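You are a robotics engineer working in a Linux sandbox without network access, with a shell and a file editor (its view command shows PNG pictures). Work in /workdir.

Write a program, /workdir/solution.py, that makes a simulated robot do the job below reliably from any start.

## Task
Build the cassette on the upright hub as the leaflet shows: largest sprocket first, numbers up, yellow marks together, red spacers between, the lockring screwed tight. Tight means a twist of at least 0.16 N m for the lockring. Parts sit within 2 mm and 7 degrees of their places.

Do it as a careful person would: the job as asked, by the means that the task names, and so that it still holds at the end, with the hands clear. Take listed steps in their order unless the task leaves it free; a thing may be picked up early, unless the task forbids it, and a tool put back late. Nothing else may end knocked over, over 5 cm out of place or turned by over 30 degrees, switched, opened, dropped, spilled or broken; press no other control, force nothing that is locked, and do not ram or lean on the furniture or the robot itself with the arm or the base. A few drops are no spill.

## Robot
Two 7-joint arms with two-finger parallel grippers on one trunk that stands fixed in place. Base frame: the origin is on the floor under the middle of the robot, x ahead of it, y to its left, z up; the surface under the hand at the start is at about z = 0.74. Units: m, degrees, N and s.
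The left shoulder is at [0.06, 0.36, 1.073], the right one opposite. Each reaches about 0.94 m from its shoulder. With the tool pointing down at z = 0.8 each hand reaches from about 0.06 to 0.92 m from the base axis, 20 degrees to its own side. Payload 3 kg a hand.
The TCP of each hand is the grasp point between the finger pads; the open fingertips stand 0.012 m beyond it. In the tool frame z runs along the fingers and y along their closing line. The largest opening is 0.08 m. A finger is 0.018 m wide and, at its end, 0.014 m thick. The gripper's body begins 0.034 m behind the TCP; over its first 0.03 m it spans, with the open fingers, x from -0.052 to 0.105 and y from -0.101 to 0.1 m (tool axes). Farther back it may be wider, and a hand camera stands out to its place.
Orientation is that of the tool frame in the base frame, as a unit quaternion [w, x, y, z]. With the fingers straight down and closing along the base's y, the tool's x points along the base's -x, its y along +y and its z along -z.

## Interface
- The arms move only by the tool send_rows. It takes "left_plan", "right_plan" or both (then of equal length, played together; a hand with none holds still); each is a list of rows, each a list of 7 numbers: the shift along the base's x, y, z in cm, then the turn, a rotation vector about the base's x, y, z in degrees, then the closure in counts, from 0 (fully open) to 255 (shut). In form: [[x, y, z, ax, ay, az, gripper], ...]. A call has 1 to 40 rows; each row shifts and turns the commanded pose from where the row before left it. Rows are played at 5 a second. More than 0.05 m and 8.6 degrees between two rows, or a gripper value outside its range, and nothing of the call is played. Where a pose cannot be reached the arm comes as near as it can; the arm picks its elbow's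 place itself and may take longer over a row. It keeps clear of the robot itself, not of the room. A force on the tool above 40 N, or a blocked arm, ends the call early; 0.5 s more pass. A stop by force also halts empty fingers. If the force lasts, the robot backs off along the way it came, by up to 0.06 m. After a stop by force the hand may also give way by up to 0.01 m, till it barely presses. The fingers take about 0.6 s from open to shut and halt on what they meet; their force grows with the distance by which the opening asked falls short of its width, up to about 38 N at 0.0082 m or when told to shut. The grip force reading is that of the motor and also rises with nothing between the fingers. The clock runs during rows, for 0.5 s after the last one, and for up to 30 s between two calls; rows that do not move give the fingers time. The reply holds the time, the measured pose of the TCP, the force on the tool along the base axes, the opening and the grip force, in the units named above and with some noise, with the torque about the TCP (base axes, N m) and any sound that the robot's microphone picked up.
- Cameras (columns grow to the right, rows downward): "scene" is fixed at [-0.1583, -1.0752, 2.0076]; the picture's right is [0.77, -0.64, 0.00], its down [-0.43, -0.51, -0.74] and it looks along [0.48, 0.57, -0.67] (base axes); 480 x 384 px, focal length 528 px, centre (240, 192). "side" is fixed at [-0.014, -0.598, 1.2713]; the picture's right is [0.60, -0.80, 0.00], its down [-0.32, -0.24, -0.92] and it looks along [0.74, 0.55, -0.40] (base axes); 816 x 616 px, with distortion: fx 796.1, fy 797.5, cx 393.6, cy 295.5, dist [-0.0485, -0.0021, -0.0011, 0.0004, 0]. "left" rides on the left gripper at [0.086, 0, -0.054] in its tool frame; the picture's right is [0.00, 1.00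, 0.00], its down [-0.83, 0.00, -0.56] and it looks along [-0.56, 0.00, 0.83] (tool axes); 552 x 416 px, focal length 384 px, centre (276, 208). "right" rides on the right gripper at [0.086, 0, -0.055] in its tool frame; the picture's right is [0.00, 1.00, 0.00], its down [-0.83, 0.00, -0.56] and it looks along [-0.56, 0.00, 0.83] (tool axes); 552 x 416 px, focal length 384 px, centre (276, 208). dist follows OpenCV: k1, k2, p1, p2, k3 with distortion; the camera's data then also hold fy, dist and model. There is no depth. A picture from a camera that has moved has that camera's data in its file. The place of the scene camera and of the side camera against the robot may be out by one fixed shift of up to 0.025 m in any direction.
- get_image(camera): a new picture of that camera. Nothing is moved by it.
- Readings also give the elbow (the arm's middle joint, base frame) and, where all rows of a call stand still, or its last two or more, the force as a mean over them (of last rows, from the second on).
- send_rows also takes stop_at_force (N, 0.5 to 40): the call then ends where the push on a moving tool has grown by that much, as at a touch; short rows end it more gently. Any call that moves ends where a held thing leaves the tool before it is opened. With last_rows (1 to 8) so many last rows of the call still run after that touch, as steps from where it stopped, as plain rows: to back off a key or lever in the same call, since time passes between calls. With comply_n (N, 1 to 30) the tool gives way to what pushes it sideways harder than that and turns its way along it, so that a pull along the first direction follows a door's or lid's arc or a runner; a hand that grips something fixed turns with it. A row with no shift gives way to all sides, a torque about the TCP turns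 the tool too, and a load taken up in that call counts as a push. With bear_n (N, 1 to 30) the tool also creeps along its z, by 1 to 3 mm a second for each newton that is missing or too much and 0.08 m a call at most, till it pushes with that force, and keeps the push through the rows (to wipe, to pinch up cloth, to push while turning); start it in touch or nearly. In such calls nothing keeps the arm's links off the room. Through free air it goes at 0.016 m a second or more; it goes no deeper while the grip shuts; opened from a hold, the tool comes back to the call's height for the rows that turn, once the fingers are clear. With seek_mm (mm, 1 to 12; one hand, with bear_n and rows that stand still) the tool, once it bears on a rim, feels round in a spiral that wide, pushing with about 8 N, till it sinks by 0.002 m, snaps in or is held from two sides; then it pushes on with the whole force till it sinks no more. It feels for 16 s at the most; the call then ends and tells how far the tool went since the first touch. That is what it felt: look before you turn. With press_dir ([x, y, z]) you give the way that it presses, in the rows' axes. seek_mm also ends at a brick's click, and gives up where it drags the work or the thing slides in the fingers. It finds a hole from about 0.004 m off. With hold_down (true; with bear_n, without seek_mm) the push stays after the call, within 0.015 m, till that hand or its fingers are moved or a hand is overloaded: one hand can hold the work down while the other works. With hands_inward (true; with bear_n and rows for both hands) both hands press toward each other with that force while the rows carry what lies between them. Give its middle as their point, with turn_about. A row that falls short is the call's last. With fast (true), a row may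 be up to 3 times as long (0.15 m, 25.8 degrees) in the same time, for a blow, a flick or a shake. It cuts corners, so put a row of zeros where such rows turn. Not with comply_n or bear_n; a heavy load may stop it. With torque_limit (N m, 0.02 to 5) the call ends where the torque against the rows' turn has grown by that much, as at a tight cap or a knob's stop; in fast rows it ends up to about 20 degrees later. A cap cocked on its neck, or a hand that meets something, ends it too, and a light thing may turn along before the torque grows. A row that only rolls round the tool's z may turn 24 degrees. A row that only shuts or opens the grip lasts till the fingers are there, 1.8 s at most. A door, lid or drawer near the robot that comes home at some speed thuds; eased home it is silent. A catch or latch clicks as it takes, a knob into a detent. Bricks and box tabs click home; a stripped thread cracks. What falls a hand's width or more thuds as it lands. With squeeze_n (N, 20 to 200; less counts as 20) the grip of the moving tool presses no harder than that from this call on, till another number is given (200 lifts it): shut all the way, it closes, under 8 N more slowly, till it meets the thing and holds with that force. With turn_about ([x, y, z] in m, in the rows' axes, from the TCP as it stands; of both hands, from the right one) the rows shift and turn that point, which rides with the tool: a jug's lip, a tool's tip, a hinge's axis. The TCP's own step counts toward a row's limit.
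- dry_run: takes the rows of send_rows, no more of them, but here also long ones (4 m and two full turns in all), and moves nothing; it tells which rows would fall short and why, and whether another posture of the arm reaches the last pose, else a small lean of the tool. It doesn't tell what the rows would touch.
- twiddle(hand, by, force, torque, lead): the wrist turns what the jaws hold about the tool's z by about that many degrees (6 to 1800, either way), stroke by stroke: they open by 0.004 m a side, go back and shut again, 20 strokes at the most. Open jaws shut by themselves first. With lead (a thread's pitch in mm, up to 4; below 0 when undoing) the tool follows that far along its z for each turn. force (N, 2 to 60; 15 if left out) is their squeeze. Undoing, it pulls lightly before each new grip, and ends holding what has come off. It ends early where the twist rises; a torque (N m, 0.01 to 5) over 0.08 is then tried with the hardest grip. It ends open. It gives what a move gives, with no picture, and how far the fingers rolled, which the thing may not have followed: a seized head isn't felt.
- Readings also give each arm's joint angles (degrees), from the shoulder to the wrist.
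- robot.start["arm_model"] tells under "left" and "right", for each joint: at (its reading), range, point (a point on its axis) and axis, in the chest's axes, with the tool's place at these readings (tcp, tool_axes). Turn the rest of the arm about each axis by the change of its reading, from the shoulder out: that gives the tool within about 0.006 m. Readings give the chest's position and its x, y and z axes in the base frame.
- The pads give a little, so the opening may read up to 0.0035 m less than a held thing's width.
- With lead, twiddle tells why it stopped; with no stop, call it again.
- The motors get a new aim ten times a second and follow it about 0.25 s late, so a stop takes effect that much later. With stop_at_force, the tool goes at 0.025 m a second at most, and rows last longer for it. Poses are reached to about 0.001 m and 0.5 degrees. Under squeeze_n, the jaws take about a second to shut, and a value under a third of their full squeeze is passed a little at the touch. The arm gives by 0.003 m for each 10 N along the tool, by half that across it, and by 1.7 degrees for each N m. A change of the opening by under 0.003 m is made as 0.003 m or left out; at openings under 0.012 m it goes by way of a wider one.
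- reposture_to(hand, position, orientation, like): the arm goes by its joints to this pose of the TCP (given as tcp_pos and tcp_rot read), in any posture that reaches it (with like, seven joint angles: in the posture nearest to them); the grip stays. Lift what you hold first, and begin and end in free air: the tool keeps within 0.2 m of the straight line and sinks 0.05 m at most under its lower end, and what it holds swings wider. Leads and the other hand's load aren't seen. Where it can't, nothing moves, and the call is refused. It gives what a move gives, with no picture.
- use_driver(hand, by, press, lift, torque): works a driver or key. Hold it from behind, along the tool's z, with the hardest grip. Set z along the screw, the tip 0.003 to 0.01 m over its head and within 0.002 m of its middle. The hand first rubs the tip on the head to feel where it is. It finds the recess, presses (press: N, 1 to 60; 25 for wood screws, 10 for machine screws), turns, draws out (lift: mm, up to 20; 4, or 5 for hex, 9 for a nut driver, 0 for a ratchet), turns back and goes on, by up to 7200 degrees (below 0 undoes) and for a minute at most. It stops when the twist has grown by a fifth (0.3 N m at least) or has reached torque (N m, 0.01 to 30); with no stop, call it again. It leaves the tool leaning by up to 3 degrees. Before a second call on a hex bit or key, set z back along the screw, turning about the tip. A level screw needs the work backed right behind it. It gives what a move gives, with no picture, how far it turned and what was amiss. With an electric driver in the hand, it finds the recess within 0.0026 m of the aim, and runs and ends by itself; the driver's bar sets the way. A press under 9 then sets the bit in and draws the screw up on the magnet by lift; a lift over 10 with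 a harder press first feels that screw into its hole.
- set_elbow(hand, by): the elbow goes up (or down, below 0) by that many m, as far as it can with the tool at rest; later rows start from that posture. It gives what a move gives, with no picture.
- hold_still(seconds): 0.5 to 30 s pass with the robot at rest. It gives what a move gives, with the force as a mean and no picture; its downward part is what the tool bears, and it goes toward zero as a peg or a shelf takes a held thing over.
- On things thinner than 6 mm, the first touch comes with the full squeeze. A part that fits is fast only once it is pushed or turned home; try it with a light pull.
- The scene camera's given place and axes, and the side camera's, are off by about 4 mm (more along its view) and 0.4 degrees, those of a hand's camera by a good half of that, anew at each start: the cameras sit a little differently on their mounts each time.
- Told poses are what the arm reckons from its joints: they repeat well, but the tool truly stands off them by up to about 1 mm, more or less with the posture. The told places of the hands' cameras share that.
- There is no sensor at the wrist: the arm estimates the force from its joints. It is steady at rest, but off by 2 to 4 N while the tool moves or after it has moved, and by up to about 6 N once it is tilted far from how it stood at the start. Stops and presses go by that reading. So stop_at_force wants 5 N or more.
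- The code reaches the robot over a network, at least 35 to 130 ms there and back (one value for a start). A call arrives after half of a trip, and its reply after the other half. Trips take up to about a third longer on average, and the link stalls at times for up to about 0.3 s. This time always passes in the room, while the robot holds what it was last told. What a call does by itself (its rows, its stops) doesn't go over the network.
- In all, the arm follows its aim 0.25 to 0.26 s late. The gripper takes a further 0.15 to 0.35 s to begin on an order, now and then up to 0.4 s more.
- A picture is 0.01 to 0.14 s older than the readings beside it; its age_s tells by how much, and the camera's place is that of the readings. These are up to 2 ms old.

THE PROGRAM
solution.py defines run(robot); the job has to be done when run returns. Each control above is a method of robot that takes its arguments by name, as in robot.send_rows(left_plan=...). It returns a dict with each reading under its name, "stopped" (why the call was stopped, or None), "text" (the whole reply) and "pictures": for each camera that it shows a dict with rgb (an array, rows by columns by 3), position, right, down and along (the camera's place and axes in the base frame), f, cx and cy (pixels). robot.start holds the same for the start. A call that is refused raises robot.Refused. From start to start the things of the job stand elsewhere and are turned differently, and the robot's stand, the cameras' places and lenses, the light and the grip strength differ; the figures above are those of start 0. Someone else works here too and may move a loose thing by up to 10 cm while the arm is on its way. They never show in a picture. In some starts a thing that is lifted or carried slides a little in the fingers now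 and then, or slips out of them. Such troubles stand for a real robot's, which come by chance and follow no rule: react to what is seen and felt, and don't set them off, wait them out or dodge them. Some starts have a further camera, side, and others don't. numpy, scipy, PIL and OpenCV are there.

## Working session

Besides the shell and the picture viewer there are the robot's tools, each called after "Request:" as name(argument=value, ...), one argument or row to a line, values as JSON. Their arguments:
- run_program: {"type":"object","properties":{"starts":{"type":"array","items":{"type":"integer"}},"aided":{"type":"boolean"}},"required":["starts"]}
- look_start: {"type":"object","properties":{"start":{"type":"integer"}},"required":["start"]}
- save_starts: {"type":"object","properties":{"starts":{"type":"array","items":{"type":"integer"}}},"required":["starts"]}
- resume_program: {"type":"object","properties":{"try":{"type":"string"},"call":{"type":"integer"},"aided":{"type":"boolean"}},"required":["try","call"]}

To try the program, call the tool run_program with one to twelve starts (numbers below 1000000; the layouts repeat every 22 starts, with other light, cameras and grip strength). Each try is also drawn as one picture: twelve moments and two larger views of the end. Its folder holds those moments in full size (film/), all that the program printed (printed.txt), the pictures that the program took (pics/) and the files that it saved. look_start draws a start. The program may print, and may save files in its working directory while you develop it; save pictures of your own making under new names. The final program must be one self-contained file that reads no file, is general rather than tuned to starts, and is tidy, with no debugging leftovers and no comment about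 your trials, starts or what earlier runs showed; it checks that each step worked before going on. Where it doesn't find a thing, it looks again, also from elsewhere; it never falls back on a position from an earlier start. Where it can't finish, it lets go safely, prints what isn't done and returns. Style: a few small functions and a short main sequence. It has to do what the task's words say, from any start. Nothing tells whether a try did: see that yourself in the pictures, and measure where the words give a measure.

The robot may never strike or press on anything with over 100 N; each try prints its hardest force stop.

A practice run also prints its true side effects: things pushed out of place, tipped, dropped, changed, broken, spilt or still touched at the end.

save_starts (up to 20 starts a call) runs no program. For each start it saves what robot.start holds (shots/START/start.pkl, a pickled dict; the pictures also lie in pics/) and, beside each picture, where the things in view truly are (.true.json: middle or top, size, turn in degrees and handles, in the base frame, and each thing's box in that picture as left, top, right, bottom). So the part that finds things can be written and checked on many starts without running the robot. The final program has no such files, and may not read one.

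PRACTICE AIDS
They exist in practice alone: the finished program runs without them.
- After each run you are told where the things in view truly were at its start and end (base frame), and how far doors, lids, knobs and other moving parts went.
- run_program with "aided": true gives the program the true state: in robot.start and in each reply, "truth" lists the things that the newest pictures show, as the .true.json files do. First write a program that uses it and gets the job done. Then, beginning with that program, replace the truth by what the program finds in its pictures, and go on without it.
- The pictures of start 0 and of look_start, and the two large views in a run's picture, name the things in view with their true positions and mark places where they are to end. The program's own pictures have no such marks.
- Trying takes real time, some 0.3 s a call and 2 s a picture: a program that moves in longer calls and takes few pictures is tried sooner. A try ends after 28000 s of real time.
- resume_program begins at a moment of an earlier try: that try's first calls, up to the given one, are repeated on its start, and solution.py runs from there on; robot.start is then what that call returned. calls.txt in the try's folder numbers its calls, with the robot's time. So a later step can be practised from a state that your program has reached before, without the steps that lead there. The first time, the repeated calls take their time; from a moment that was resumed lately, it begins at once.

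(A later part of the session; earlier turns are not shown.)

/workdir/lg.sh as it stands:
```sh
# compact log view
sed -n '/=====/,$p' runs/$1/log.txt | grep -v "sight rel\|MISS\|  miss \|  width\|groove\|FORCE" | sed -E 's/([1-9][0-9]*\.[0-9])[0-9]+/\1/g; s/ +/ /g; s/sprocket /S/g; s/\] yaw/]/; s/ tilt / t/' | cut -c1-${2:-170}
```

```bash
cd /workdir && cat src/f_*.py src/g_*.py src/z_*.py x5.py; cat dev.py sh.py
```

```text
# ---------------------------------------------------------------- building the stack

FIRST_SEAT = 0.0374         # from the axle's end down to the shoulder that bears the stack
FINGER_THICKNESS = 0.014
WRIST_OVER = [45, 48, -12, 100, -135, 60, 70]       # joint angles with the wrist above a level tool


def seat_height(stack):
    """The height of the top of these parts on the hub, from the axle's end."""
    return sum(part.thickness for part in stack) - FIRST_SEAT


def hub_in(view, eyes):
    """The hub's pose as this picture has it."""
    end, quality = measure(view, AXLE, [eyes.hub], reach=0.003, play=0.0002, lean=0.01)
    return Pose(end.at, eyes.hub.rot) if quality > 0.6 else eyes.hub


def sight(eyes, hand, part, hold):
    """Measures the held part and the axle in one picture: the part's pose in the hand, the hub's pose, the quality."""
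    view, expected = eyes.look(), hand.pose @ hold
    pose, quality = follow(view, part, [expected.turned(hand.pose.y, angle) for angle in (0, -7, 7)], 0.015)
    hub = hub_in(view, eyes)
    log('  sight rel', (pose.at - hub.at) * 1000, 'yaw', round(wrap(azimuth(pose.x) - azimuth(eyes.hub.x)), 1), 'tilt', round(pose.tilt, 1), round(azimuth(pose.z)), round(quality, 2), 'moved', (expected.inv() @ pose).at * 1000)
    return hand.pose.inv() @ pose, hub, quality


def centre(eyes, hand, part, hold, height):
    """Brings the held part level over the hub, mark to groove, its top at this height."""
    for _ in range(4):
        hold, hub, quality = sight(eyes, hand, part, hold)
        if quality < 0.35 or hand.width < 0.0005:
            raise Setback(f'{part.name} is not in the hand')
        error = (hub + UP * height).inv() @ hand.pose @ hold
        if np.hypot(*error.at[:2]) < 0.0006 and abs(error.at[2]) < 0.002 and error.rot.magnitude() < 0.025:
            break
        hand.go((hub + UP * height) @ hold.inv(), step=0.004)
    return hold, hub


def thread_on(eyes, hand, part, hold, release):
    """Lowers the held part onto the splines till its top is at the height `release`."""
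    on_rim = part.thickness - AXLE_RISE
    through = max(on_rim - 0.003, release + 0.0008)
    for attempt in range(7):
        hold, hub = centre(eyes, hand, part, hold, on_rim + 0.002)
        hand.move((hub + UP * (through - 0.002)) @ hold.inv(), step=0.002, stop_at_force=10)
        reached, quality = hub.inv() @ hand.pose @ hold, 1
        if attempt and reached.at[2] > through:
            hand.seek(3)
            seen, hub, quality = sight(eyes, hand, part, hold)
            reached = hub.inv() @ hand.pose @ seen
        log('  reached', reached, 'release', release)
        if reached.at[2] < through and reached.tilt < 5 and quality > 0.35:
            hand.move(hand.pose - UP * (reached.at[2] - release), step=0.004, stop_at_force=10)
            return
        hand.move(hand.pose + UP * (on_rim + 0.004 - reached.at[2]), (hub + UP * (on_rim + 0.004)) @ hold.inv(), step=0.004)
    raise Setback(f'{part.name} does not go onto the splines')


def watch_hub(eyes, distance):
    view = eyes.look_at(eyes.hub.at, distance, eyes.stances((0, 10), (0, 16), (30, 10), (60, -5), (0, 25)))
    if not view:
        raise Setback('the hub cannot be watched')
    return view


def put_on_by_faces(bench, hand, sprocket, hold):
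    """Threads a pinched sprocket on under the other hand's camera, and draws the fingers out sideways."""
    eyes = bench.other(hand)
    goal = (eyes.hub + UP * 0.012) @ hold.inv()
    beside = np.array([hand.hub.at[0], hand.hub.at[1] + 0.17 * hand.outward, 0.99])
    hand.go(at_least(hand.aim, 0.93), Pose(beside, hand.edgewise(0, PINCH_PITCH)))
    hand.reposture(Pose(beside - [0.02, 0, 0], goal.rot), WRIST_OVER)
    hand.go(goal + UP * 0.02, goal)
    watch_hub(eyes, 0.2)
    room = FINGER_THICKNESS + 0.004 - SPACER.thickness if bench.stack else 0.001
    thread_on(eyes, hand, sprocket, hold, seat_height(bench.stack + [sprocket]) + room)
    hand.release(0.006, 0.06)
    eyes.park()


def put_on_across(bench, hand, part, hold):
    """Threads a part on under the hand's own camera and lets it go just over its seat."""
    hand.carry((hand.hub + UP * (part.thickness + 0.004)) @ hold.inv(), part.radius)
    grip = hold.inv()
    corner = FINGERTIP * -grip.z[2] + 0.009 * abs(grip.x[2]) - grip.at[2]
    below = part.thickness + SPACER.thickness * (part is not SPACER)
    thread_on(hand, hand, part, hold, seat_height(bench.stack + [part]) + max(0, corner - below + 0.0005))
    hand.release(2 * part.radius + 0.008, 0)
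    hand.move(hand.aim + UP * 0.05, step=0.01)


def on_hub(hand, part, seat):
    """Looks for the part on the hub: its pose as seen from its seat, and the quality of the fit."""
    view = watch_hub(hand, 0.16)
    seat = hub_in(view, hand) + UP * seat
    rises = np.arange(0, hand.hub.at[2] - seat.at[2] + 0.006, 0.004)
    planes = [seat] + [seat.turned(heading(side), tilt) for tilt in (10, 20) for side in range(0, 360, 450 // tilt)]
    pose, quality = follow(view, part, [plane + UP * rise for rise in rises for plane in planes], 0.004)
    log('SEAT', part.name, (pose.at - seat.at) * 1000, 'yaw', round(wrap(azimuth(pose.x) - azimuth(seat.x)), 1), 'tilt', round(pose.tilt, 1), round(azimuth(pose.z)), round(quality, 2))
    return seat.inv() @ pose, quality


def press(hand, direction, height, opening):
    """Straddles the hub along this azimuth and presses down; gives the tool's pose as it bears."""
    side = (hand.outward * (direction + 90) + 10) % 180 - 10
    over = Pose(hand.hub.at + UP * FINGERTIP, hand.stances((side, 0))[0])
    hand.opening = opening
    hand.go(*hand.route(over + UP * 0.025))
    hand.go(over + UP * 0.015)
    hand.touch(over + UP * (height - 0.007))
    bearing = over + UP * (hand.pose.at[2] - over.at[2])
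    log('  pressed', (bearing.at[2] - over.at[2] - height) * 1000)
    hand.release(opening + 0.006, 0.05)
    return bearing


def settle(bench, part):
    """Sees that the part lies on its seat, and presses it home if it hangs on the splines."""
    hand, seat = bench.nearest, seat_height(bench.stack + [part])
    for attempt in range(4):
        error, quality = on_hub(hand, part, seat)
        if quality > 0.45 and -0.004 < error.at[2] < 0.0015 and (part is SPACER or error.tilt < 4 and abs(azimuth(error.x)) < 5):
            return hand.park()
        press(hand, azimuth(hand.hub.x) + azimuth(error.z) + 20 * attempt, seat, 2 * SPLINE_RADIUS + 0.003)
    raise Setback(f'{part.name} does not lie on its seat')


def choose(bench, part):
    """A loose part of this kind: one that has fallen first, else one on the side that is farther from the hub."""
    poses = [pose for kind, pose in bench.loose if kind is part]
    if not poses:
        raise Setback(f'{part.name} was not found')
    pose = min(poses, key=lambda pose: (is_raised(pose), bench.hand_at(pose) is bench.nearest))
    log('=====', part.name, pose)
    bench.loose.remove((part, pose))
    bench.in_work = True
    return pose


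def is_on_hub(bench, part, seat):
    """Whether an earlier attempt has left the part on the hub."""
    if not bench.in_work:
        return False
    _, quality = on_hub(bench.nearest, part, seat)
    bench.nearest.park()
    return quality > 0.6


def fit(bench, part):
    """Puts a sprocket or a spacer on the stack."""
    if not is_on_hub(bench, part, seat_height(bench.stack + [part])):
        pose = choose(bench, part)
        if part.is_wide:
            hand = bench.hand_at(Pose(bench.post_of(part)))
            put_on_by_faces(bench, hand, part, take_wide(bench, hand, part, pose))
        else:
            hand, hold = take_narrow(bench, bench.hand_at(pose), part, pose)
            put_on_across(bench, hand, part, hold)
        hand.park()
    settle(bench, part)
    bench.stack.append(bench.to_fit.pop(0))
    bench.in_work = False


# ---------------------------------------------------------------- the lockring

TIGHT = 0.25        # N m
THREAD_PITCH = 0.001


def press_stack(bench):
    """Presses the stack together; gives the tool's pose with the fingertips on the last sprocket."""
    hand = bench.nearest
    floor = press(hand, 30 * hand.outward, seat_height(bench.stack), 0.042)
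    hand.park()
    return floor


def set_lockring(bench):
    """Stands the lockring on the hub's thread."""
    hand, seat = bench.nearest, seat_height(bench.stack + [LOCKRING])
    if is_on_hub(bench, LOCKRING_ON_STEEL, seat):
        return
    hand, hold = take_narrow(bench, hand, LOCKRING, choose(bench, LOCKRING))
    hand.carry((hand.hub + UP * 0.018) @ hold.inv(), LOCKRING.radius)
    hand.go((hand.hub + UP * 0.014) @ hold.inv())
    hand.touch(hand.hub @ hold.inv())
    log('ring', hand.hub.inv() @ hand.pose @ hold)
    if (hand.pose @ hold).at[2] > hand.hub.at[2] + 0.0088:
        hand.seek(4)
    hand.release(0.05, 0.05)
    if not is_on_hub(bench, LOCKRING_ON_STEEL, seat):
        raise Setback('the lockring is not on the hub')


def tighten(bench, floor):
    """Screws the lockring down turn by turn, the fingertips always just clear of the last sprocket."""
    hand, seat = bench.nearest, seat_height(bench.stack + [LOCKRING])
    rise = on_hub(hand, LOCKRING_ON_STEEL, seat)[0].at[2]
    hand.opening = 0.05
    hand.go(*hand.route(floor + UP * 0.03))
    for turns in range(10):
        height = max(0.0024, rise - turns * THREAD_PITCH)
        hand.grip(0.048)
        hand.go(floor + UP * height, step=0.005)
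        stop = hand.twiddle(by=360, force=20, torque=TIGHT, lead=1000 * THREAD_PITCH if height > 0.0032 else 0.05)
        log('TW', height, (hand.pose.at - floor.at) * 1000, stop)
        if stop:
            break
    hand.release(0.05, 0.05)
    error, quality = on_hub(hand, LOCKRING_ON_STEEL, seat)
    if 'torque asked' not in stop or quality < 0.5 or error.at[2] > 0.0015:
        raise Setback('the lockring is not tight')
    hand.park()


# ---------------------------------------------------------------- the job

def persist(bench, step, *arguments):
    """Does a step; after a setback it clears the hands away, looks round and tries again."""
    for _ in range(4):
        try:
            return step(bench, *arguments)
        except Setback as setback:
            log('SETBACK', setback); [hand.look() for hand in bench.hands]
            print(f'Trying again: {setback}')
            bench.clear_away()
            bench.search()
    return step(bench, *arguments)


def run(robot):
    bench = Bench(robot)
    try:
        persist(bench, Bench.prepare)
        for part in ORDER:
            persist(bench, fit, part)
        floor = persist(bench, press_stack)
        persist(bench, set_lockring)
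        persist(bench, tighten, floor)
    except Setback as setback:
        missing = [part.name for part in bench.to_fit] + ['tight lockring']
        print(f'Stopped: {setback}. Not done: {", ".join(missing)}.')
        with suppress(Setback):
            bench.clear_away()
import pickle,base64
np.set_printoptions(suppress=True,linewidth=170,precision=2)
shots={};TRUTH=[None];NCALL=[0];LOG=open('log.txt','w')
def sp(p): return f"{(p.at*1000).round(2)} yaw {azimuth(p.x):.1f} tilt {p.tilt:.1f}@{azimuth(p.z):.0f}"
def log(*a): print(*[sp(x) if isinstance(x,Pose) else round(float(x),4) if isinstance(x,float) else x for x in a],file=LOG,flush=True)
def look(self):
    r=self.robot.get_image(camera=self.side);pic=r['pictures'][self.side];TRUTH[0]=r.get('truth')
    shots[len(shots)]=dict(pic,rgb=None,jpg=cv2.imencode('.png',pic['rgb'])[1],mount=self.mount.copy(),side=self.side,hub=pk(self.hub),tool=pk(self.pose));LOG.write(f'[{len(shots)-1}]')
    return View(pic,self.mount,self.hub)
Hand.look=look
def log_call(self,o):
    l=self.reading;k=self.side;t=l['text']
    odd=l['stopped'] or ('short' in t and t[max(0,t.index('short')-40):][:80].replace('\n',' '))
    if 'sound' in t.lower(): log('   SOUND',t[t.lower().index('sound'):][:100].replace('\n',' '))
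    if odd or VERBOSE or 'seek_mm' in o: log(f"   {k} t={l['clock']} {(self.pose.at*1000).round(1)} F{l[k+'_wrist_force']} w{self.width} {'SEEK' if 'seek_mm' in o else ''} {l.get(f'the {k} tool went since the first touch','')} {(odd or '').split('; the commanded pose')[0].replace('the force on the tool changed by as much as was asked','FORCE')}")
def log_miss(self,goal,whole):
    miss=goal.inv()@self.pose
    if whole and (np.linalg.norm(miss.at)>.002 or miss.rot.magnitude()>.025): log('   MISS',self.side,(self.pose.at-goal.at)*1000,np.degrees(miss.rot.magnitude()),self.pose.at*1000)
VERBOSE=False
def save(): pickle.dump(shots,open('shots.pkl','wb'))
PARTS={p.name:p for p in SPROCKETS+[SPACER,LOCKRING]}
def pk(p): return p and (p.at,p.rot.as_quat())
def up(p): return p and Pose(p[0],Rotation.from_quat(p[1]))
def dump(b,name):
    log('STATE',name,'clock',max(h.reading['clock'] for h in b.hands))
    pickle.dump(dict(hands=[(h.mount,pk(h.hub),h.home_joints,h.opening) for h in b.hands],loose=[(k.name,pk(p)) for k,p in b.loose],stack=[k.name for k in b.stack]),open(f'state_{name}.pkl','wb'))
def restore(b,s):
    s=pickle.loads(base64.b64decode(s))
    for h,(m,hub,j,o) in zip(b.hands,s['hands']): h.mount,h.hub,h.home_joints,h.opening=m,up(hub),j,o
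    b.loose=[(PARTS[k],up(p)) for k,p in s['loose']];b.stack=[PARTS[k] for k in s['stack']]

job=run
def run(robot):
    try: job(robot);log('END')
    finally: save()
import pickle,time,glob,json
for f in sorted(glob.glob('src/[ab]_*.py')): exec(open(f).read())
from lib0 import sheet
np.set_printoptions(suppress=True,linewidth=170)
MOUNT0={'left':np.r_[np.array([-1.2,-0.59,1.11])/1000,np.radians([-0.03,0.05,-0.2])],'right':np.r_[np.array([0.77,1.94,2.44])/1000,np.radians([0.06,0.07,0.04])]}
def load(r):
    s=pickle.load(open(glob.glob(f'runs/{r}*')[0]+'/shots.pkl','rb'))
    for p in s.values():
        if 'jpg' in p: p['rgb']=cv2.imdecode(p['jpg'],1)
    return s
def sp(p): return f"{(p.at*1000).round(2)} yaw {azimuth(p.x):.1f} tilt {p.tilt:.1f}@{azimuth(p.z):.0f}"
S={s.teeth:s for s in SPROCKETS}
def overlay(pic,v,items,k=2):
    im=cv2.resize(pic['rgb'],None,fx=k,fy=k,interpolation=cv2.INTER_CUBIC)
    for part,pose in items:
        pts,nr,off=find_edges(v,part,pose,1.5)
        for (x,y),o in zip((v.project(pts)+.5)*k,off): cv2.circle(im,(int(x),int(y)),1,(0,255,0) if abs(o)<.6 else (255,0,255),-1)
        x,y=(v.project(pose.place([.02,0,0]))+.5)*k;cv2.circle(im,(int(x),int(y)),4,(0,0,255),1)
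    return im
from dev import *
import sys
s=load(sys.argv[1]);names=[int(k) for k in sys.argv[2:]]
ims=[s[k]['rgb'].copy() for k in names]
for k,i in zip(names,ims): cv2.putText(i,str(k),(5,25),0,.8,(255,255,0),2)
sheet(ims,2 if len(ims)<5 else 3,'v/a.png')
```

Request:
run_program(
  starts=[2,3],
)

```text
start 2: the program ran to its end; ended at 1815 s after 1022 calls; force stops 0; side effects: none; picture: runs/037_start2/film.png
truly, at the start (base frame, m): cassette sprocket middle [0.861, 0.32, 0.775], turned -65.0 degrees; cassette sprocket middle [0.87, 0.16, 0.775], turned -65.0 degrees; cassette sprocket middle [0.734, 0.341, 0.775], turned -86.0 degrees; cassette sprocket middle [0.74, 0.235, 0.775], turned -102.0 degrees; cassette sprocket middle [0.747, 0.123, 0.775], turned -118.0 degrees; spacer ring middle [0.637, 0.329, 0.775], turned -87.0 degrees; spacer ring middle [0.641, 0.255, 0.775], turned -87.0 degrees; spacer ring middle [0.645, 0.18, 0.775], turned -87.0 degrees; spacer ring middle [0.65, 0.105, 0.775], turned -87.0 degrees; cassette sprocket middle [0.848, -0.207, 0.775], turned -107.0 degrees; cassette sprocket middle [0.823, -0.365, 0.775], turned -105.0 degrees; cassette sprocket middle [0.717, -0.197, 0.775], turned -131.0 degrees; cassette sprocket middle [0.701, -0.336, 0.775], turned -130.0 degrees; spacer ring middle [0.633, -0.14, 0.775], turned -99.0 degrees; spacer ring middle [0.621, -0.215, 0.775], turned -99.0 degrees; spacer ring middle [0.61, -0.289, 0.775], turned -99.0 degrees
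truly, at the end (base frame, m): cassette sprocket middle [0.873, 0.238, 0.764], turned -67.0 degrees; cassette sprocket middle [0.892, 0.184, 0.771], turned -22.0 degrees; cassette sprocket middle [0.734, 0.341, 0.775], turned -86.0 degrees; cassette sprocket middle [0.74, 0.235, 0.775], turned -102.0 degrees; cassette sprocket middle [0.747, 0.123, 0.775], turned -118.0 degrees; spacer ring middle [0.738, 0.079, 0.769], turned 172.0 degrees; spacer ring middle [0.733, 0.095, 0.768], turned -164.0 degrees; spacer ring middle [0.768, -0.015, 0.87], turned -90.0 degrees; spacer ring middle [0.768, -0.015, 0.865], turned -91.0 degrees; cassette sprocket middle [0.842, -0.211, 0.773], turned -97.0 degrees; cassette sprocket middle [0.768, -0.015, 0.867], turned -90.0 degrees; cassette sprocket middle [0.717, -0.195, 0.775], turned -133.0 degrees; cassette sprocket middle [0.701, -0.337, 0.775], turned -129.0 degrees; spacer ring middle [0.633, -0.14, 0.775], turned -99.0 degrees; spacer ring middle [0.622, -0.214, 0.775], turned -99.0 degrees; spacer ring middle [0.61, -0.288, 0.775], turned -99.0 degrees

start 3: the program crashed; ended at 222 s after 147 calls; force stops 0; side effects: cog is still touched; picture: runs/037_start3/film.png
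truly, at the start (base frame, m): cassette sprocket middle [0.837, 0.441, 0.775], turned -69.0 degrees; cassette sprocket middle [0.835, 0.281, 0.775], turned -69.0 degrees; cassette sprocket middle [0.712, 0.47, 0.775], turned -90.0 degrees; cassette sprocket middle [0.711, 0.364, 0.775], turned -106.0 degrees; cassette sprocket middle [0.709, 0.252, 0.775], turned -122.0 degrees; spacer ring middle [0.614, 0.466, 0.775], turned -91.0 degrees; spacer ring middle [0.613, 0.391, 0.775], turned -91.0 degrees; spacer ring middle [0.612, 0.316, 0.775], turned -91.0 degrees; spacer ring middle [0.611, 0.241, 0.775], turned -91.0 degrees; cassette sprocket middle [0.848, -0.102, 0.775], turned -100.0 degrees; cassette sprocket middle [0.842, -0.262, 0.775], turned -99.0 degrees; cassette sprocket middle [0.716, -0.107, 0.775], turned -124.0 degrees; cassette sprocket middle [0.717, -0.248, 0.775], turned -124.0 degrees; spacer ring middle [0.626, -0.062, 0.775], turned -92.0 degrees; spacer ring middle [0.623, -0.136, 0.775], turned -92.0 degrees; spacer ring middle [0.62, -0.211, 0.775], turned -92.0 degrees
truly, at the end (base frame, m): cassette sprocket middle [0.713, 0.085, 1.079], turned -89.0 degrees; cassette sprocket middle [0.835, 0.281, 0.775], turned -69.0 degrees; cassette sprocket middle [0.712, 0.47, 0.775], turned -90.0 degrees; cassette sprocket middle [0.711, 0.364, 0.775], turned -106.0 degrees; cassette sprocket middle [0.709, 0.252, 0.775], turned -122.0 degrees; spacer ring middle [0.614, 0.466, 0.775], turned -91.0 degrees; spacer ring middle [0.613, 0.391, 0.775], turned -91.0 degrees; spacer ring middle [0.612, 0.316, 0.775], turned -91.0 degrees; spacer ring middle [0.611, 0.241, 0.775], turned -91.0 degrees; cassette sprocket middle [0.848, -0.102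, 0.775], turned -100.0 degrees; cassette sprocket middle [0.842, -0.262, 0.775], turned -99.0 degrees; cassette sprocket middle [0.716, -0.107, 0.775], turned -124.0 degrees; cassette sprocket middle [0.717, -0.248, 0.775], turned -124.0 degrees; spacer ring middle [0.626, -0.062, 0.775], turned -92.0 degrees; spacer ring middle [0.623, -0.136, 0.775], turned -92.0 degrees; spacer ring middle [0.62, -0.211, 0.775], turned -92.0 degrees
ile "solution.py", line 1319, in run
    try: persist(b,fit,part)
         ~~~~~~~^^^^^^^^^^^^
  File "solution.py", line 1330, in persist
    bench.clear_away()
    ~~~~~~~~~~~~~~~~^^
  File "solution.py", line 693, in clear_away
    hand.clear_away()
    ~~~~~~~~~~~~~~~^^
  File "solution.py", line 512, in clear_away
    self.park()
    ~~~~~~~~~^^
  File "solution.py", line 490, in park
    self.reposture(self.home, self.home_joints)
    ~~~~~~~~~~~~~~^^^^^^^^^^^^^^^^^^^^^^^^^^^^^
  File "solution.py", line 481, in reposture
    raise Setback(f'the {self.side} arm cannot change its posture: {refusal}')
<run_path>.Setback: the left arm cannot change its posture: it found no way there; nothing moved

During handling of the above exception, another exception occurred:

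Traceback (most recent call last):
  File "solution.py", line 478, in reposture
    self.reading = self.robot.reposture_to(hand=self.side, position=goal.at.tolist(), like=joints,
                   ~~~~~~~~~~~~~~~~~~~~~~~^^^^^^^^^^^^^^^^^^^^^^^^^^^^^^^^^^^^^^^^^^^^^^^^^^^^^^^^
Refused: it found no way there; nothing moved

During handling of the above exception, another exception occurred:

Traceback (most recent call last):
  File "solution.py", line 1321, in run
    log('GAVE UP',part.name,e);b.clear_away();b.to_fit.pop(0);b.in_work=False
                               ~~~~~~~~~~~~^^
  File "solution.py", line 693, in clear_away
    hand.clear_away()
    ~~~~~~~~~~~~~~~^^
  File "solution.py", line 512, in clear_away
    self.park()
    ~~~~~~~~~^^
  File "solution.py", line 490, in park
    self.reposture(self.home, self.home_joints)
    ~~~~~~~~~~~~~~^^^^^^^^^^^^^^^^^^^^^^^^^^^^^
  File "solution.py", line 481, in reposture
    raise Setback(f'the {self.side} arm cannot change its posture: {refusal}')
<run_path>.Setback: the left arm cannot change its posture: it found no way there; nothing moved
```

```bash
cd /workdir && sh lg.sh 037_start3 | grep -v "None\|SEAT.* 0.0[0-9]*$" | sed -E 's/(\[[0-9]+\]){6,}/[..]/'; echo; sh lg.sh 037_start2 | grep -v "None\|SEAT.* 0.0[0-9]*$" | sed -E 's/(\[[0-9]+\]){6,}/[..]/'
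```

```text
===== S28 [837.1 441.6 772.4] -159.5 t0.3@-134
[34]inspect S28 [835.2 440.5 776.4] -159.6 t0.1@9 1.0 [39.5]
[35]inspect S28 [841.9 443.5 775.3] -158.7 t22.8@23 1.0 [117.4]
 mark off 1.4 True
DROP left [711.3 82.7 913.5] 91.4 t89.5@1
SETBACK dropped
[36][37]GAVE UP S28 the left arm cannot change its posture: it found no way there; nothing moved

===== S28 [863.6 319.6 778.3] -155.5 t0.1@-91
[35]inspect S28 [860.4 319.9 775.6] -155.5 t0.3@-71 1.0 [100.8]
[36]inspect S28 [866.3 322.4 774.6] -155.1 t22.8@23 1.0 [136.1]
 mark off -1.4 True
DROP left [768.3 156.2 989.9] 89.9 t151.6@0
SETBACK dropped
[..]survey missing ['S28', 'S22'] ['lockring [666.8 -41.1 748.2] -0.0 t2.5@-99']
 suspect S28 [872.0 242.5 763.7] 0.2 t11.7@81
[47]inspect S28 [871.9 243.2 763.8] 0.3 t11.5@81 0.8689 [0.]
[48]inspect S28 [872.3 242.6 763.7] 0.1 t11.5@80 0.8756 [0.]
[49]inspect S28 [871.7 243.1 763.9 ] 0.3 t11.2@78 0.8772 [0.]
 suspect S22 [891.7 183.2 773.5] -116.9 t25.6@82
[50]inspect S22 [891.9 183.2 772.8 ] -117.1 t26.4@82 0.7607 [165.6]
===== S28 [871.7 243.1 763.9 ] 0.3 t11.2@78
[52]inspect S28 [871.9 243.0 763.8] 0.3 t11.5@81 0.8715 [0.]
[53]inspect S28 [871.8 242.6 763.7] 0.1 t11.4@80 0.8839 [0.]
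[54]inspect S28 [871.8 243.1 763.7] 0.3 t11.2@78 0.8713 [0.]
fallen grip [835.8 249.0 771.8] 77.9 t172.0@-102 hits 0 0
 gripped 0.0433 0.0453
SETBACK the post of S28 is out of reach
[..]survey missing ['S28', 'S22'] ['lockring [666.7 -41.0 748.3] -0.0 t2.8@-105']
 suspect S28 [873.1 239.9 764.2] -1.0 t12.4@81
[65]inspect S28 [873.1 240.1 764.4] -1.0 t11.7@80 0.8841 [0.]
[66]inspect S28 [873.4 239.8 764.3] -1.2 t12.0@81 0.8902 [0.]
[67]inspect S28 [872.9 240.2 764.2] -1.0 t11.8@79 0.8698 [0.]
===== S28 [872.9 240.2 764.2] -1.0 t11.8@79
[69]inspect S28 [872.8 240.1 764.2] -1.0 t11.7@80 0.887 [0.]
[70]inspect S28 [873.3 239.9 763.9] -1.2 t12.0@81 0.8962 [0.]
[71]inspect S28 [872.8 240.5 764.0] -1.0 t11.8@78 0.8639 [0.]
fallen grip [836.8 246.1 772.0] 78.4 t172.0@-102 hits 0 0
 gripped 0.0439 0.0453
GAVE UP S28 the post of S28 is out of reach
===== spacer [637.9 329.5 776.6] -87.2 t0.7@-69
grip spacer side 0 lean 6.0
[72]take spacer [637.2 329.6 778.1 ] -177.2 t1.2@174 0.775
 gripped 0.0403
DROP left [636.5 329.9 810.5] 3.1 t173.8@5
SETBACK dropped
[..]survey missing ['S22'] ['lockring [667.2 -39.9 748.3] -0.0 t2.0@-167']
 suspect S22 [892.0 184.2 773.1] -115.8 t24.8@83
[83]inspect S22 [892.1 184.3 772.4 ] -116.0 t25.8@82 0.7124 [156.8]
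===== spacer [651.5 104.6 777.9 ] 93.7 t0.3@-166
grip spacer side -45 lean 6.0
[85]take spacer [650.3 104.8 777.4] -176.3 t0.4@42 0.8917
 gripped 0.0403
 reached [ 0.33 0.02 -5.0] 0.1 t0.4@-94 release -0.0307
[88]SEAT spacer [ 0.37 -0.02 1.1] 0.4 t2.3 -49 0.97
===== S26 [ 822.3 -363.3 776.0] 164.2 t0.3@-3
[89]inspect S26 [ 823.2 -364.0 775.9] 164.2 t0.1@-29 1.0 [129.3]
[90]inspect S26 [ 829.7 -365.8 774.6] 164.9 t24.8@-16 0.9969 [148.1]
 mark off -0.7002 True
DROP right [715.5 -13.4 912.3] -90.9 t89.7@-1
SETBACK dropped
[..]survey missing ['S26', 'S24', 'S22', 'S16'] ['lockring [666.5 -41.6 748.2] -0.0 t2.0@-99']
 suspect S24 [ 836.7 -201.7 774.6] 177.0 t25.5@164
[101]inspect S24 [ 836.2 -201.6 773.7] 176.9 t25.4@164 0.9967 [152.7]
 suspect S26 [ 721.7 -292.6 769.7 ] -7.5 t18.2@69
[102]inspect S26 [ 721.4 -292.5 769.1] -7.6 t18.1@69 0.9558 [0.]
[103]inspect S26 [ 721.4 -292.2 769.4] -7.5 t17.9@68 0.9576 [0.]
[104]inspect S26 [ 721.1 -292.5 769. ] -7.5 t17.9@69 0.9646 [0.]
[105]inspect S26 [ 721. -292.6 769.0] -7.6 t18.2@69 0.8608 [0.]
 suspect S16 [ 700.1 -334.0 783.2] 4.3 t17.6@68
[106]inspect S16 [ 701.5 -334.9 782.4] 141.4 t17.7@69 0.6437 [31.1]
 suspect S22 [892. 183.8 773. ] -115.8 t24.8@83
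[107]inspect S22 [892.1 184.1 772.4] -116.0 t25.8@82 0.7043 [166.8]
===== S26 [ 721. -292.6 769.0] -7.6 t18.2@69
[109]inspect S26 [ 721.4 -292.6 769.2] -7.6 t18.1@69 0.9685 [0.]
[110]inspect S26 [ 721.2 -292.1 769.3] -7.5 t17.9@68 0.9661 [0.]
[111]inspect S26 [ 721.1 -293. 768.9] -7.6 t17.9@69 0.9581 [0.]
[112]inspect S26 [ 721.0 -292.5 769.1] -7.6 t18.2@69 0.8584 [0.]
fallen grip [ 688.8 -280.1 776.9 ] -111.4 t180.0@0 hits 0 0
 gripped 0.0386 0.0413
 to post, t0 [ 861.1 -349.3 788.1 ] 105.6 tilt 161.7@-74
 set down [ 0.58 -0.42 2.1 ]
[113]inspect S26 [ 831.9 -360.7 774.6] -0.4 t24.1@24 0.8445 [0.]
[114]inspect S26 [ 831.6 -360.5 774.3] -0.2 t24.1@23 0.8545 [0.]
[115]inspect S26 [ 831.8 -361.0 774.1] -0.4 t24.1@23 0.835 [0.]
[116]inspect S26 [ 831.4 -360.7 774.1] -0.4 t24.0@24 0.8439 [0.]
 mark off -157.8 False
[117]inspect S26 [ 830.0 -365.2 774.9] 177.9 t24.6@-6 1.0 [164.2]
 mark off -3.2 True
 reached [ 0.6 -0.03 -6.3 ] 0.2 t0.1@-124 release -0.0178
[121]SEAT S26 [ 0.28 -0.05 3.8] 0.6 t12.2 -4 0.96
 pressed -0.0988
[122]SEAT S26 [ 0.26 0.06 -0.24] 0.5 t0.0 89 0.98
===== spacer [637.8 329.3 778.3 ] -87.5 t0.5@119
grip spacer side 0 lean 6.0
[123]take spacer [637.9 329.0 778.3] -177.5 t1.5@171 0.75
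 gripped 0.0403
DROP left [732.1 79.8 925.8] 1.0 t173.8@5
SETBACK dropped
[..]survey missing ['spacer', 'S24', 'S22'] ['lockring [666.5 -41.3 748.3] -0.0 t2.8@-91']
 suspect S24 [ 836.8 -201.6 774.5] 177.0 t25.5@164
[134]inspect S24 [ 836.1 -201.7 774.2] 177.0 t25.4@164 0.9967 [141.4]
 suspect spacer [737.1 76.5 769.7] 4.8 t32.2@-48
[135]inspect spacer [731.4 60.8 778.2] 0.0 t1.2@-88 0.0667 
[136]inspect spacer [735.4 97.7 772.5] -0.0 t0.7@74 0.0833 
[137]inspect spacer [750.6 60.2 770.9] -0.1 t5.0@-146 0.1167 
[138]inspect spacer [738.6 79.2 771.2] -0.8 t18.3@76 0.2833 
 suspect S22 [891.8 184.3 773.1] -115.7 t24.2@83
[139]inspect S22 [892.1 184.2 772.5 ] -116.0 t25.8@82 0.7288 [157.3]
===== spacer [646.7 179.9 779.2] 93.7 t0.4@172
grip spacer side 0 lean 6.0
[141]take spacer [646.2 179.8 778.2] -176.3 t1.2@171 0.8
 gripped 0.0403
 reached [-0.42 -0.03 -5.4] -0.1 t0.1@81 release -0.0259
[144]SEAT spacer [-0.35 0.08 -0.7 ] 0.1 t15.6 9 0.92
===== S24 [ 836.1 -201.7 774.2] 177.0 t25.4@164
[145]inspect S24 [ 836.2 -201.5 774.1] 176.9 t25.4@164 0.9967 [132.4]
fallen grip [ 827.6 -232.8 781.9] 164.1 t180.0@0 hits 19 0
 gripped 0.0 0.0372
SETBACK S24 is not between the fingers
[..]survey missing ['S24', 'spacer', 'S22'] ['lockring [667.3 -37.2 748.3] 0.0 t2.9@141']
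 suspect S24 [ 841.4 -204.6 775.0] 173.8 t26.5@172
[156]inspect S24 [ 841.2 -204.7 774.6] 173.8 t26.4@173 0.9966 [120.8]
 suspect spacer [737.2 76.4 769.6] 4.6 t32.2@-48
[157]inspect spacer [726.0 71.6 782.6] 6.3 t53.5@96 0.1 
[158]inspect spacer [727.9 70.8 781.8] 7.7 t52.3@99 0.1417 
[159]inspect spacer [749.4 60.7 770.3] -0.0 t2.0@-163 0.0917 
[160]inspect spacer [738.6 80.8 766.2 ] -0.8 t14.3@57 0.2583 
 suspect S22 [891.9 184.3 773.3 ] -115.7 t24.7@82
[161]inspect S22 [892.1 184.2 772.2] -115.9 t25.8@82 0.7205 [150.9]
 suspect spacer [746.4 -30.5 777.2] 9.0 t45.8@125
[162]inspect spacer [746.9 -20.3 772.0] -4.5 t48.4@87 0.6111 
[163]SEAT S24 [-3.5 -0.48 7.0] 7.6 t18.7 170 0.48
===== S24 [ 841.2 -204.7 774.6] 173.8 t26.4@173
[164]inspect S24 [ 841.2 -204.6 774.8] 173.8 t26.4@173 0.9934 [121.5]
fallen grip [ 839.9 -237.1 783.8] 172.6 t164.0@-7 hits 23 0
 gripped 0.0 0.0372
SETBACK S24 is not between the fingers
[..]survey missing ['S24', 'spacer', 'S22'] ['lockring [666.5 -41.3 748.3] -0.0 t3.0@-90']
 suspect S24 [ 841.3 -206.1 774.8] 171.3 t26.2@179
[175]inspect S24 [ 841.0 -206.5 774.7] 171.3 t26.1@179 0.9967 [129.5]
 suspect spacer [737.4 76.6 769.8] 4.6 t32.2@-48
[176]inspect spacer [735.6 97.8 776.3] -0.0 t1.1@76 0.0417 
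[177]inspect spacer [736.5 97.5 773.5] -0.0 t0.8@75 0.0833 
[178]inspect spacer [749.3 60.4 770.6 ] -0.2 t3.8@-132 0.0917 
[179]inspect spacer [738.6 80.8 770.6 ] -1.0 t20.3@85 0.5083 
 suspect S22 [891.9 184.1 772.9] -115.8 t24.7@83
[180]inspect S22 [892.1 184.1 772.5] -116.0 t25.8@82 0.7143 [159.3]
 suspect spacer [737.6 -34.7 769.3] 6.9 t46.9@113
[181]inspect spacer [769.3 -21.3 770.6] -0.0 t0.4@-46 0.0 
[182]inspect spacer [779.0 -48.7 772.5] 0.0 t2.9@90 0.0357 
[183]inspect spacer [734.0 -0.52 768.9] -0.0 t0.4@17 0.0 
[184]SEAT S24 [-2.7 -2.3 4.2] 4.7 t8.9 -151 0.46
===== S24 [ 841.0 -206.5 774.7] 171.3 t26.1@179
[185]inspect S24 [ 841.0 -206.1 774.7] 171.3 t26.1@179 0.9967 [136.7]
fallen grip [ 840.6 -238.5 782.4] 178.7 t180.0@0 hits 24 0
 gripped 0.0 0.0372
GAVE UP S24 S24 is not between the fingers
===== spacer [641.3 254.9 778.7] -91.0 t0.6@90
grip spacer side 0 lean 6.0
[186]take spacer [641.2 254.6 777.7] 179.0 t0.7@158 0.775
 gripped 0.0401
DROP left [725.1 75.2 925.6] -0.7 t174.2@-0
SETBACK dropped
[..]survey missing ['spacer', 'S22'] ['lockring [666.4 -41.1 748.3] -0.0 t2.7@-112']
 suspect spacer [733.9 97.9 764.4] -24.2 t64.5@40
[197]inspect spacer [731.5 93.8 786.3 ] -10.6 t53.7@65 0.2833 
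[198]inspect spacer [731.3 93.9 790.5] -9.4 t53.6@67 0.3583 
[199]inspect spacer [725.8 95.2 779.9] 6.8 t49.4@109 0.45 
[200]inspect spacer [734.7 97.0 769.8] 0.1 t14.9@-18 0.8167 
 suspect S22 [891.9 184.3 773.1] -115.8 t24.6@83
[201]inspect S22 [892.0 184.1 772.3] -116.0 t25.8@81 0.7255 [170.1]
 suspect spacer [721.2 58.4 746.9] 1.6 t29.2@-60
[202]inspect spacer [729.0 88.4 769.1] -3.8 t24.0@-108 0.15 
[203]inspect spacer [736.1 86.8 758.3] -5.9 t54.3@85 0.2667 
[204]inspect spacer [737.9 76.1 770.4] -0.7 t26.6@-92 0.7417 
 suspect spacer [738.5 -10.0 783.7 ] -3.9 t30.4@-125
[205]inspect spacer [748.9 -48.2 791.9] -0.1 t4.0@28 0.042 
[206]inspect spacer [772.2 -23.6 803.0] -2.7 t31.5@-150 0.5 
[207]inspect spacer [773.8 -6.9 785.9] -0.0 t0.2@65 0.0 
[208]inspect spacer [756.5 -1.3 785.8] 0.0 t0.3@-58 0.0 
[209]SEAT spacer [-1.0 0.19 2.0] -0.5 t11.7 163 0.97
[210]SEAT spacer [-1.0 0.17 1.8] -0.5 t11.8 163 0.97
 pressed -3.1
[211]SEAT spacer [-0.09 -0.14 -2.9] 0.0 t2.3 -72 0.92
END
```

```bash
cd /workdir && python sh.py 037_start2 47 50 103 113 134 200 && grep -l "left the tool\|leaves the tool\|slipped\|no longer" runs/*/log.txt; grep -h "SETBACK" runs/0{2,3}[0-9]*/log.txt | sed -E 's/\[[0-9]+\]//g' | cut -c1-110 | sort | uniq -c | sort -rn | head -40
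```

```text
runs/019_start0/log.txt
runs/024_start4/log.txt
runs/028_start3/log.txt
runs/029_start11/log.txt
runs/030_start14/log.txt
runs/030_start15/log.txt
runs/030_start20/log.txt
runs/036_start0/log.txt
runs/036_start1/log.txt
     12 SETBACK dropped
      5 SETBACK the right hand fell short
      3 SETBACK sprocket 24 was not found
      3 SETBACK sprocket 20 was not found
      2 SETBACK the left hand was held up
      2 SETBACK sprocket 24 is not between the fingers
      2 SETBACK sprocket 18 did not come with the hand
      2 SETBACK spacer is not where it was
      2 SETBACK spacer does not go onto the splines
      1 SETBACK the right hand was held up
      1 SETBACK the post of sprocket 28 is out of reach
      1 SETBACK the part did not come with the hand
      1 SETBACK the left hand fell short
      1 SETBACK stopped in row 5 (right hand): the held thing left the tool; the commanded pose is now the measured on
      1 SETBACK stopped in row 3 (left hand): the held thing left the tool; the commanded pose is now the measured one
      1 SETBACK stopped in row 14 (right hand): the held thing left the tool; the commanded pose is now the measured o
      1 SETBACK stopped in row 14 (left hand): the held thing left the tool; the commanded pose is now the measured on
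      1 SETBACK stopped in row 13 (right hand): the held thing left the tool; the commanded pose is now the measured o
      1 SETBACK stopped in row 12 (right hand): the held thing left the tool; the commanded pose is now the measured o
      1 SETBACK stopped in row 11 (left hand): the force on the tool passed its limit at 40 N (the readings are from a
      1 SETBACK sprocket 26 was not found
      1 SETBACK sprocket 26 is not between the fingers
      1 SETBACK sprocket 26 did not come with the hand
      1 SETBACK sprocket 24 does not lie on its seat
      1 SETBACK sprocket 18 is not where it was
      1 SETBACK spacer is out of reach
      1 SETBACK spacer does not lie on its seat
```

View /workdir/v/a.png

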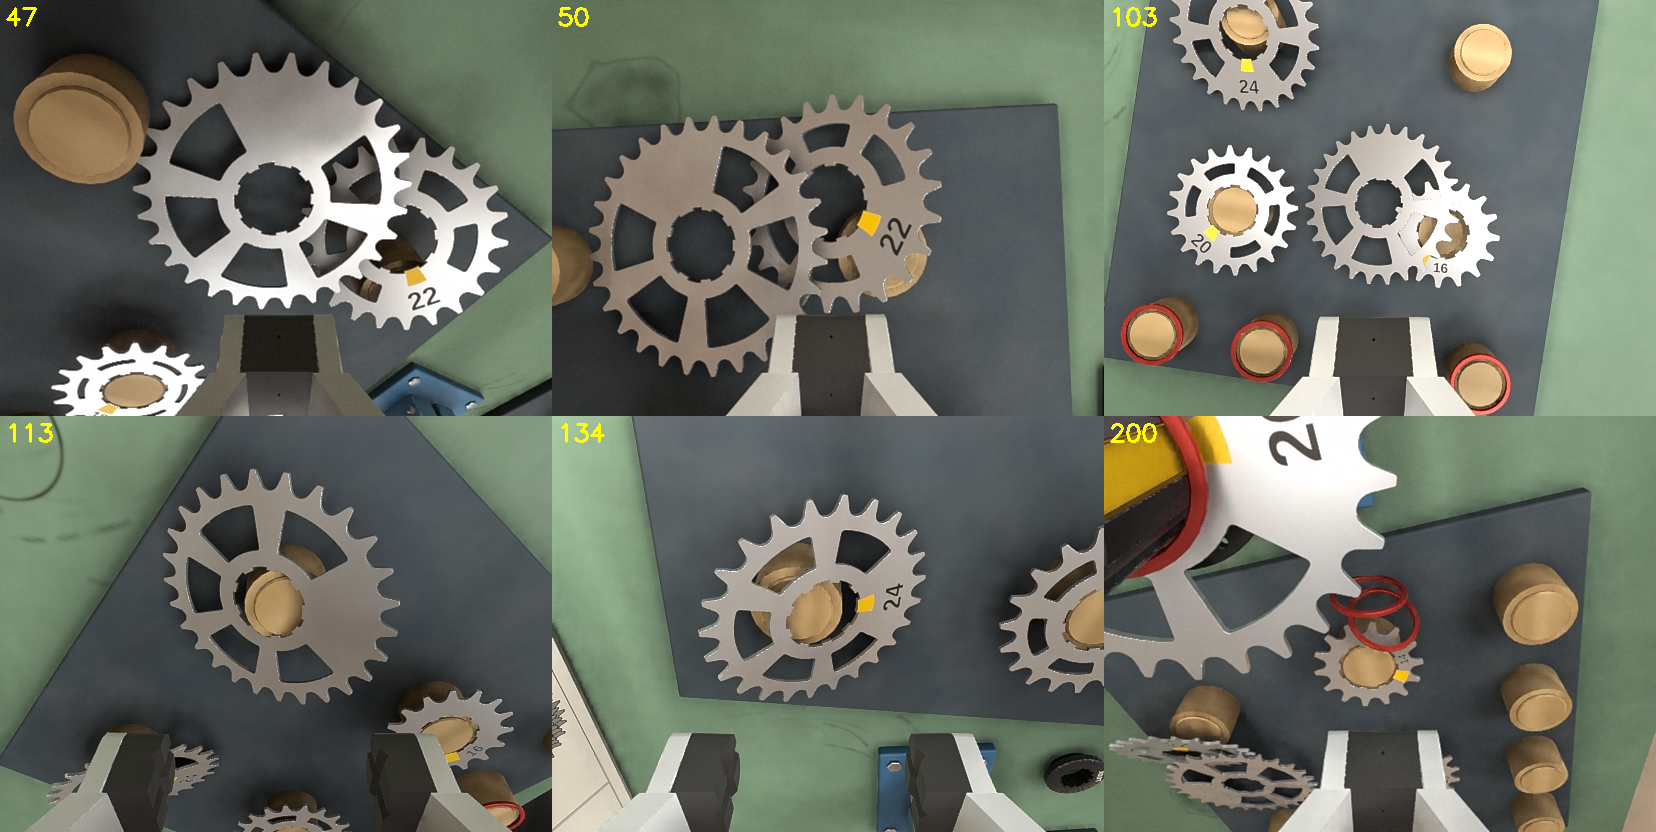

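```bash
cd /workdir && for r in 019_start0 024_start4 028_start3 029_start11 030_start14 030_start15 030_start20 036_start0 036_start1; do echo "## $r"; grep -B7 -m1 "left the tool" runs/$r/log.txt | sed -E 's/(\[[0-9]+\]){6,}/[..]/' | cut -c1-150; done
```

```text
## 019_start0
STATE 8 clock 531.4
===== sprocket 20 right
[0]inspect sprocket 20 [ 685.79 -217.54  775.89] yaw 147.6 tilt 0.2@-54 1.0
[1]inspect sprocket 20 [ 692.71 -221.06  774.36] yaw 149.5 tilt 31.9@-30 1.0
   right t=570.5 [727.8 -16.6 930.2] F[1.9, -5.9, -1.4] w0.0   stopped in row 7 (right hand): the held thing left the tool
## 024_start4
[0][601.11 145.28 778.61] yaw -179.5 tilt 0.5@-173 0.825
lean 0 side 166 depth 10 miss [ 0.59 -0.08 -0.3 ] 39.5 17.2 39.3 34.8
lean 0 side 166 depth 8 miss [-0.71  0.02  0.1 ] 39.7 17.1 39.5 34.8
lean 0 side 166 depth 6 miss [ 0.49 -0.08 -0.1 ] 39.3 35.3 39.3 34.8
[1]lean 0 side 166 depth 5 miss [-0.11 -0.18 -0.2 ] 39.7 17.1 39.3 34.4
   left t=68.8 [601.  145.  785.7] F[-0.7, -1.1, 1.0] w0.0393   stopped in row 5 (left hand): the held thing left the tool
## 028_start3
  pressed -0.762
[104]SEAT spacer [ 0.03 -0.14 -0.01] yaw 0.7 tilt 2.1 154 0.83
STATE 12 clock 942.6
===== sprocket 16 right
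grip sprocket 16 side 26 lean 12.0
[105]take sprocket 16 [ 717.98 -248.15  775.94] yaw 146.0 tilt 0.1@10 1.0
  miss [-0.36  0.18 -0.44] gripped 0.0691
   right t=956.4 [ 716.1 -247.2  801.2] F[-1.1, -2.3, -1.5] w0.0592   stopped in row 5 (right hand): the held thing left the tool
## 029_start11
[90]  sight rel [-0.27  0.15  1.91] yaw -0.0 tilt 1.1 -75 0.69 axle [0.13 0.19 0.01] moved [ 0.43  0.33 -0.51]
  reached [ 0.15 -0.14 -5.59] release -0.0163
[91]SEAT spacer [-0.02  0.1   0.43] yaw 0.2 tilt 2.6 -17 0.92
===== sprocket 20 right
[92]inspect sprocket 20 [ 736.29 -197.15  775.68] yaw 147.3 tilt 0.2@17 1.0
[93]inspect sprocket 20 [ 742.86 -200.75  773.83] yaw 148.5 tilt 31.9@-31 1.0
  width 0.0011
   right t=744.2 [ 722.1 -208.9 1014.7] F[0.2, 0.9, 0.6] w0.0   stopped in row 5 (right hand): the held thing left the tool
## 030_start14
[46]  sight rel [-0.2   0.51  0.35] yaw -0.2 tilt 1.4 -29 0.54 axle [ 0.03 -0.11  0.03] moved [ 0.99  0.05 -0.81]
  reached [ 0.5   0.16 -4.65] release -0.0288
[47]SEAT spacer [-1.15 -0.23 -2.36] yaw 0.9 tilt 7.7 -62 0.92
===== sprocket 26 right
[48]inspect sprocket 26 [ 850.57 -354.66  775.7 ] yaw 170.9 tilt 0.1@86 1.0
[49]inspect sprocket 26 [ 856.96 -355.57  774.53] yaw 172.1 tilt 24.7@-8 1.0
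  width 0.0009
   right t=332.4 [ 650.3 -250.3 1080. ] F[-1.5, -2.2, 0.8] w0.0   stopped in row 12 (right hand): the held thing left the tool
## 030_start15
[90]  sight rel [-0.13  0.02  2.37] yaw -0.0 tilt 1.2 -90 0.52 axle [-0.28 -0.7   0.05] moved [-0.42  0.52  0.22]
  reached [-0.02 -0.19 -5.  ] release -0.014
[91]SEAT spacer [-0.96  0.29 -1.5 ] yaw -0.5 tilt 1.7 -165 1.0
===== sprocket 18 left
grip sprocket 18 side 6 lean 0.0
[92]take sprocket 18 [697.03 286.83 775.69] yaw 167.3 tilt 0.4@-149 1.0
  miss [ 0.67 -0.23  0.31] gripped 0.038
   left t=761.1 [697.6 286.2 794.1] F[0.5, 0.7, 0.8] w0.0   stopped in row 3 (left hand): the held thing left the tool
## 030_start20
  pressed 0.8261
[92]SEAT sprocket 20 [0.15 0.06 0.35] yaw 1.0 tilt 0.5 -34 0.91
===== spacer right
grip spacer side 0 lean 0.0
[93]take spacer [ 631.89 -214.9   778.08] yaw -175.4 tilt 0.8@-165 0.7167
  miss [-0.19  0.8   0.12] gripped 0.0403
  width 0.0403
   right t=803.3 [768.2 -14.  916.7] F[-0.2, 0.6, -0.2] w0.0   stopped in row 14 (right hand): the held thing left the tool
## 036_start0
   left t=1092.1 [618.7  45.5 752.3] F[-1.2, 0.4, 0.5] w0.0399   stopped in row 13 (left hand): FORCE
  set down [ 0.75 -0.52  1.27]
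inspect spacer None 0 False
[118]inspect spacer [617.64  45.94 744.12] yaw -0.1 tilt 2.5@10 1.0 False
fallen grip [617.58  45.93 751.84] yaw 120.0 tilt 180.0@0 hits 0 0
  miss [-0.08 -0.23  0.46]
  gripped 0.0372 0.041
   left t=1129.6 [617.7  46.3 851.1] F[-0.6, 0.3, 0.5] w0.0   stopped in row 14 (left hand): the held thing left the tool
## 036_start1
[..]survey missing ['spacer'] ['lockring [595.7   12.98 748.46] yaw -0.0 tilt 2.1@-156']
[71]SEAT spacer [-13.88  -2.93  15.88] yaw 1.7 tilt 20.4 129 0.01
===== spacer [ 645.84 -255.5   778.14] yaw 92.3 tilt 1.0@38
grip spacer side -134 lean -15.0
[72]take spacer [ 645.9  -255.05  777.19] yaw -177.7 tilt 0.2@63 0.925
  miss [-0.29  0.35 -0.32]
  gripped 0.0402
   right t=576.6 [752.1  44.8 969.7] F[0.2, -0.9, 1.5] w0.0303   stopped in row 13 (right hand): the held thing left the tool
```

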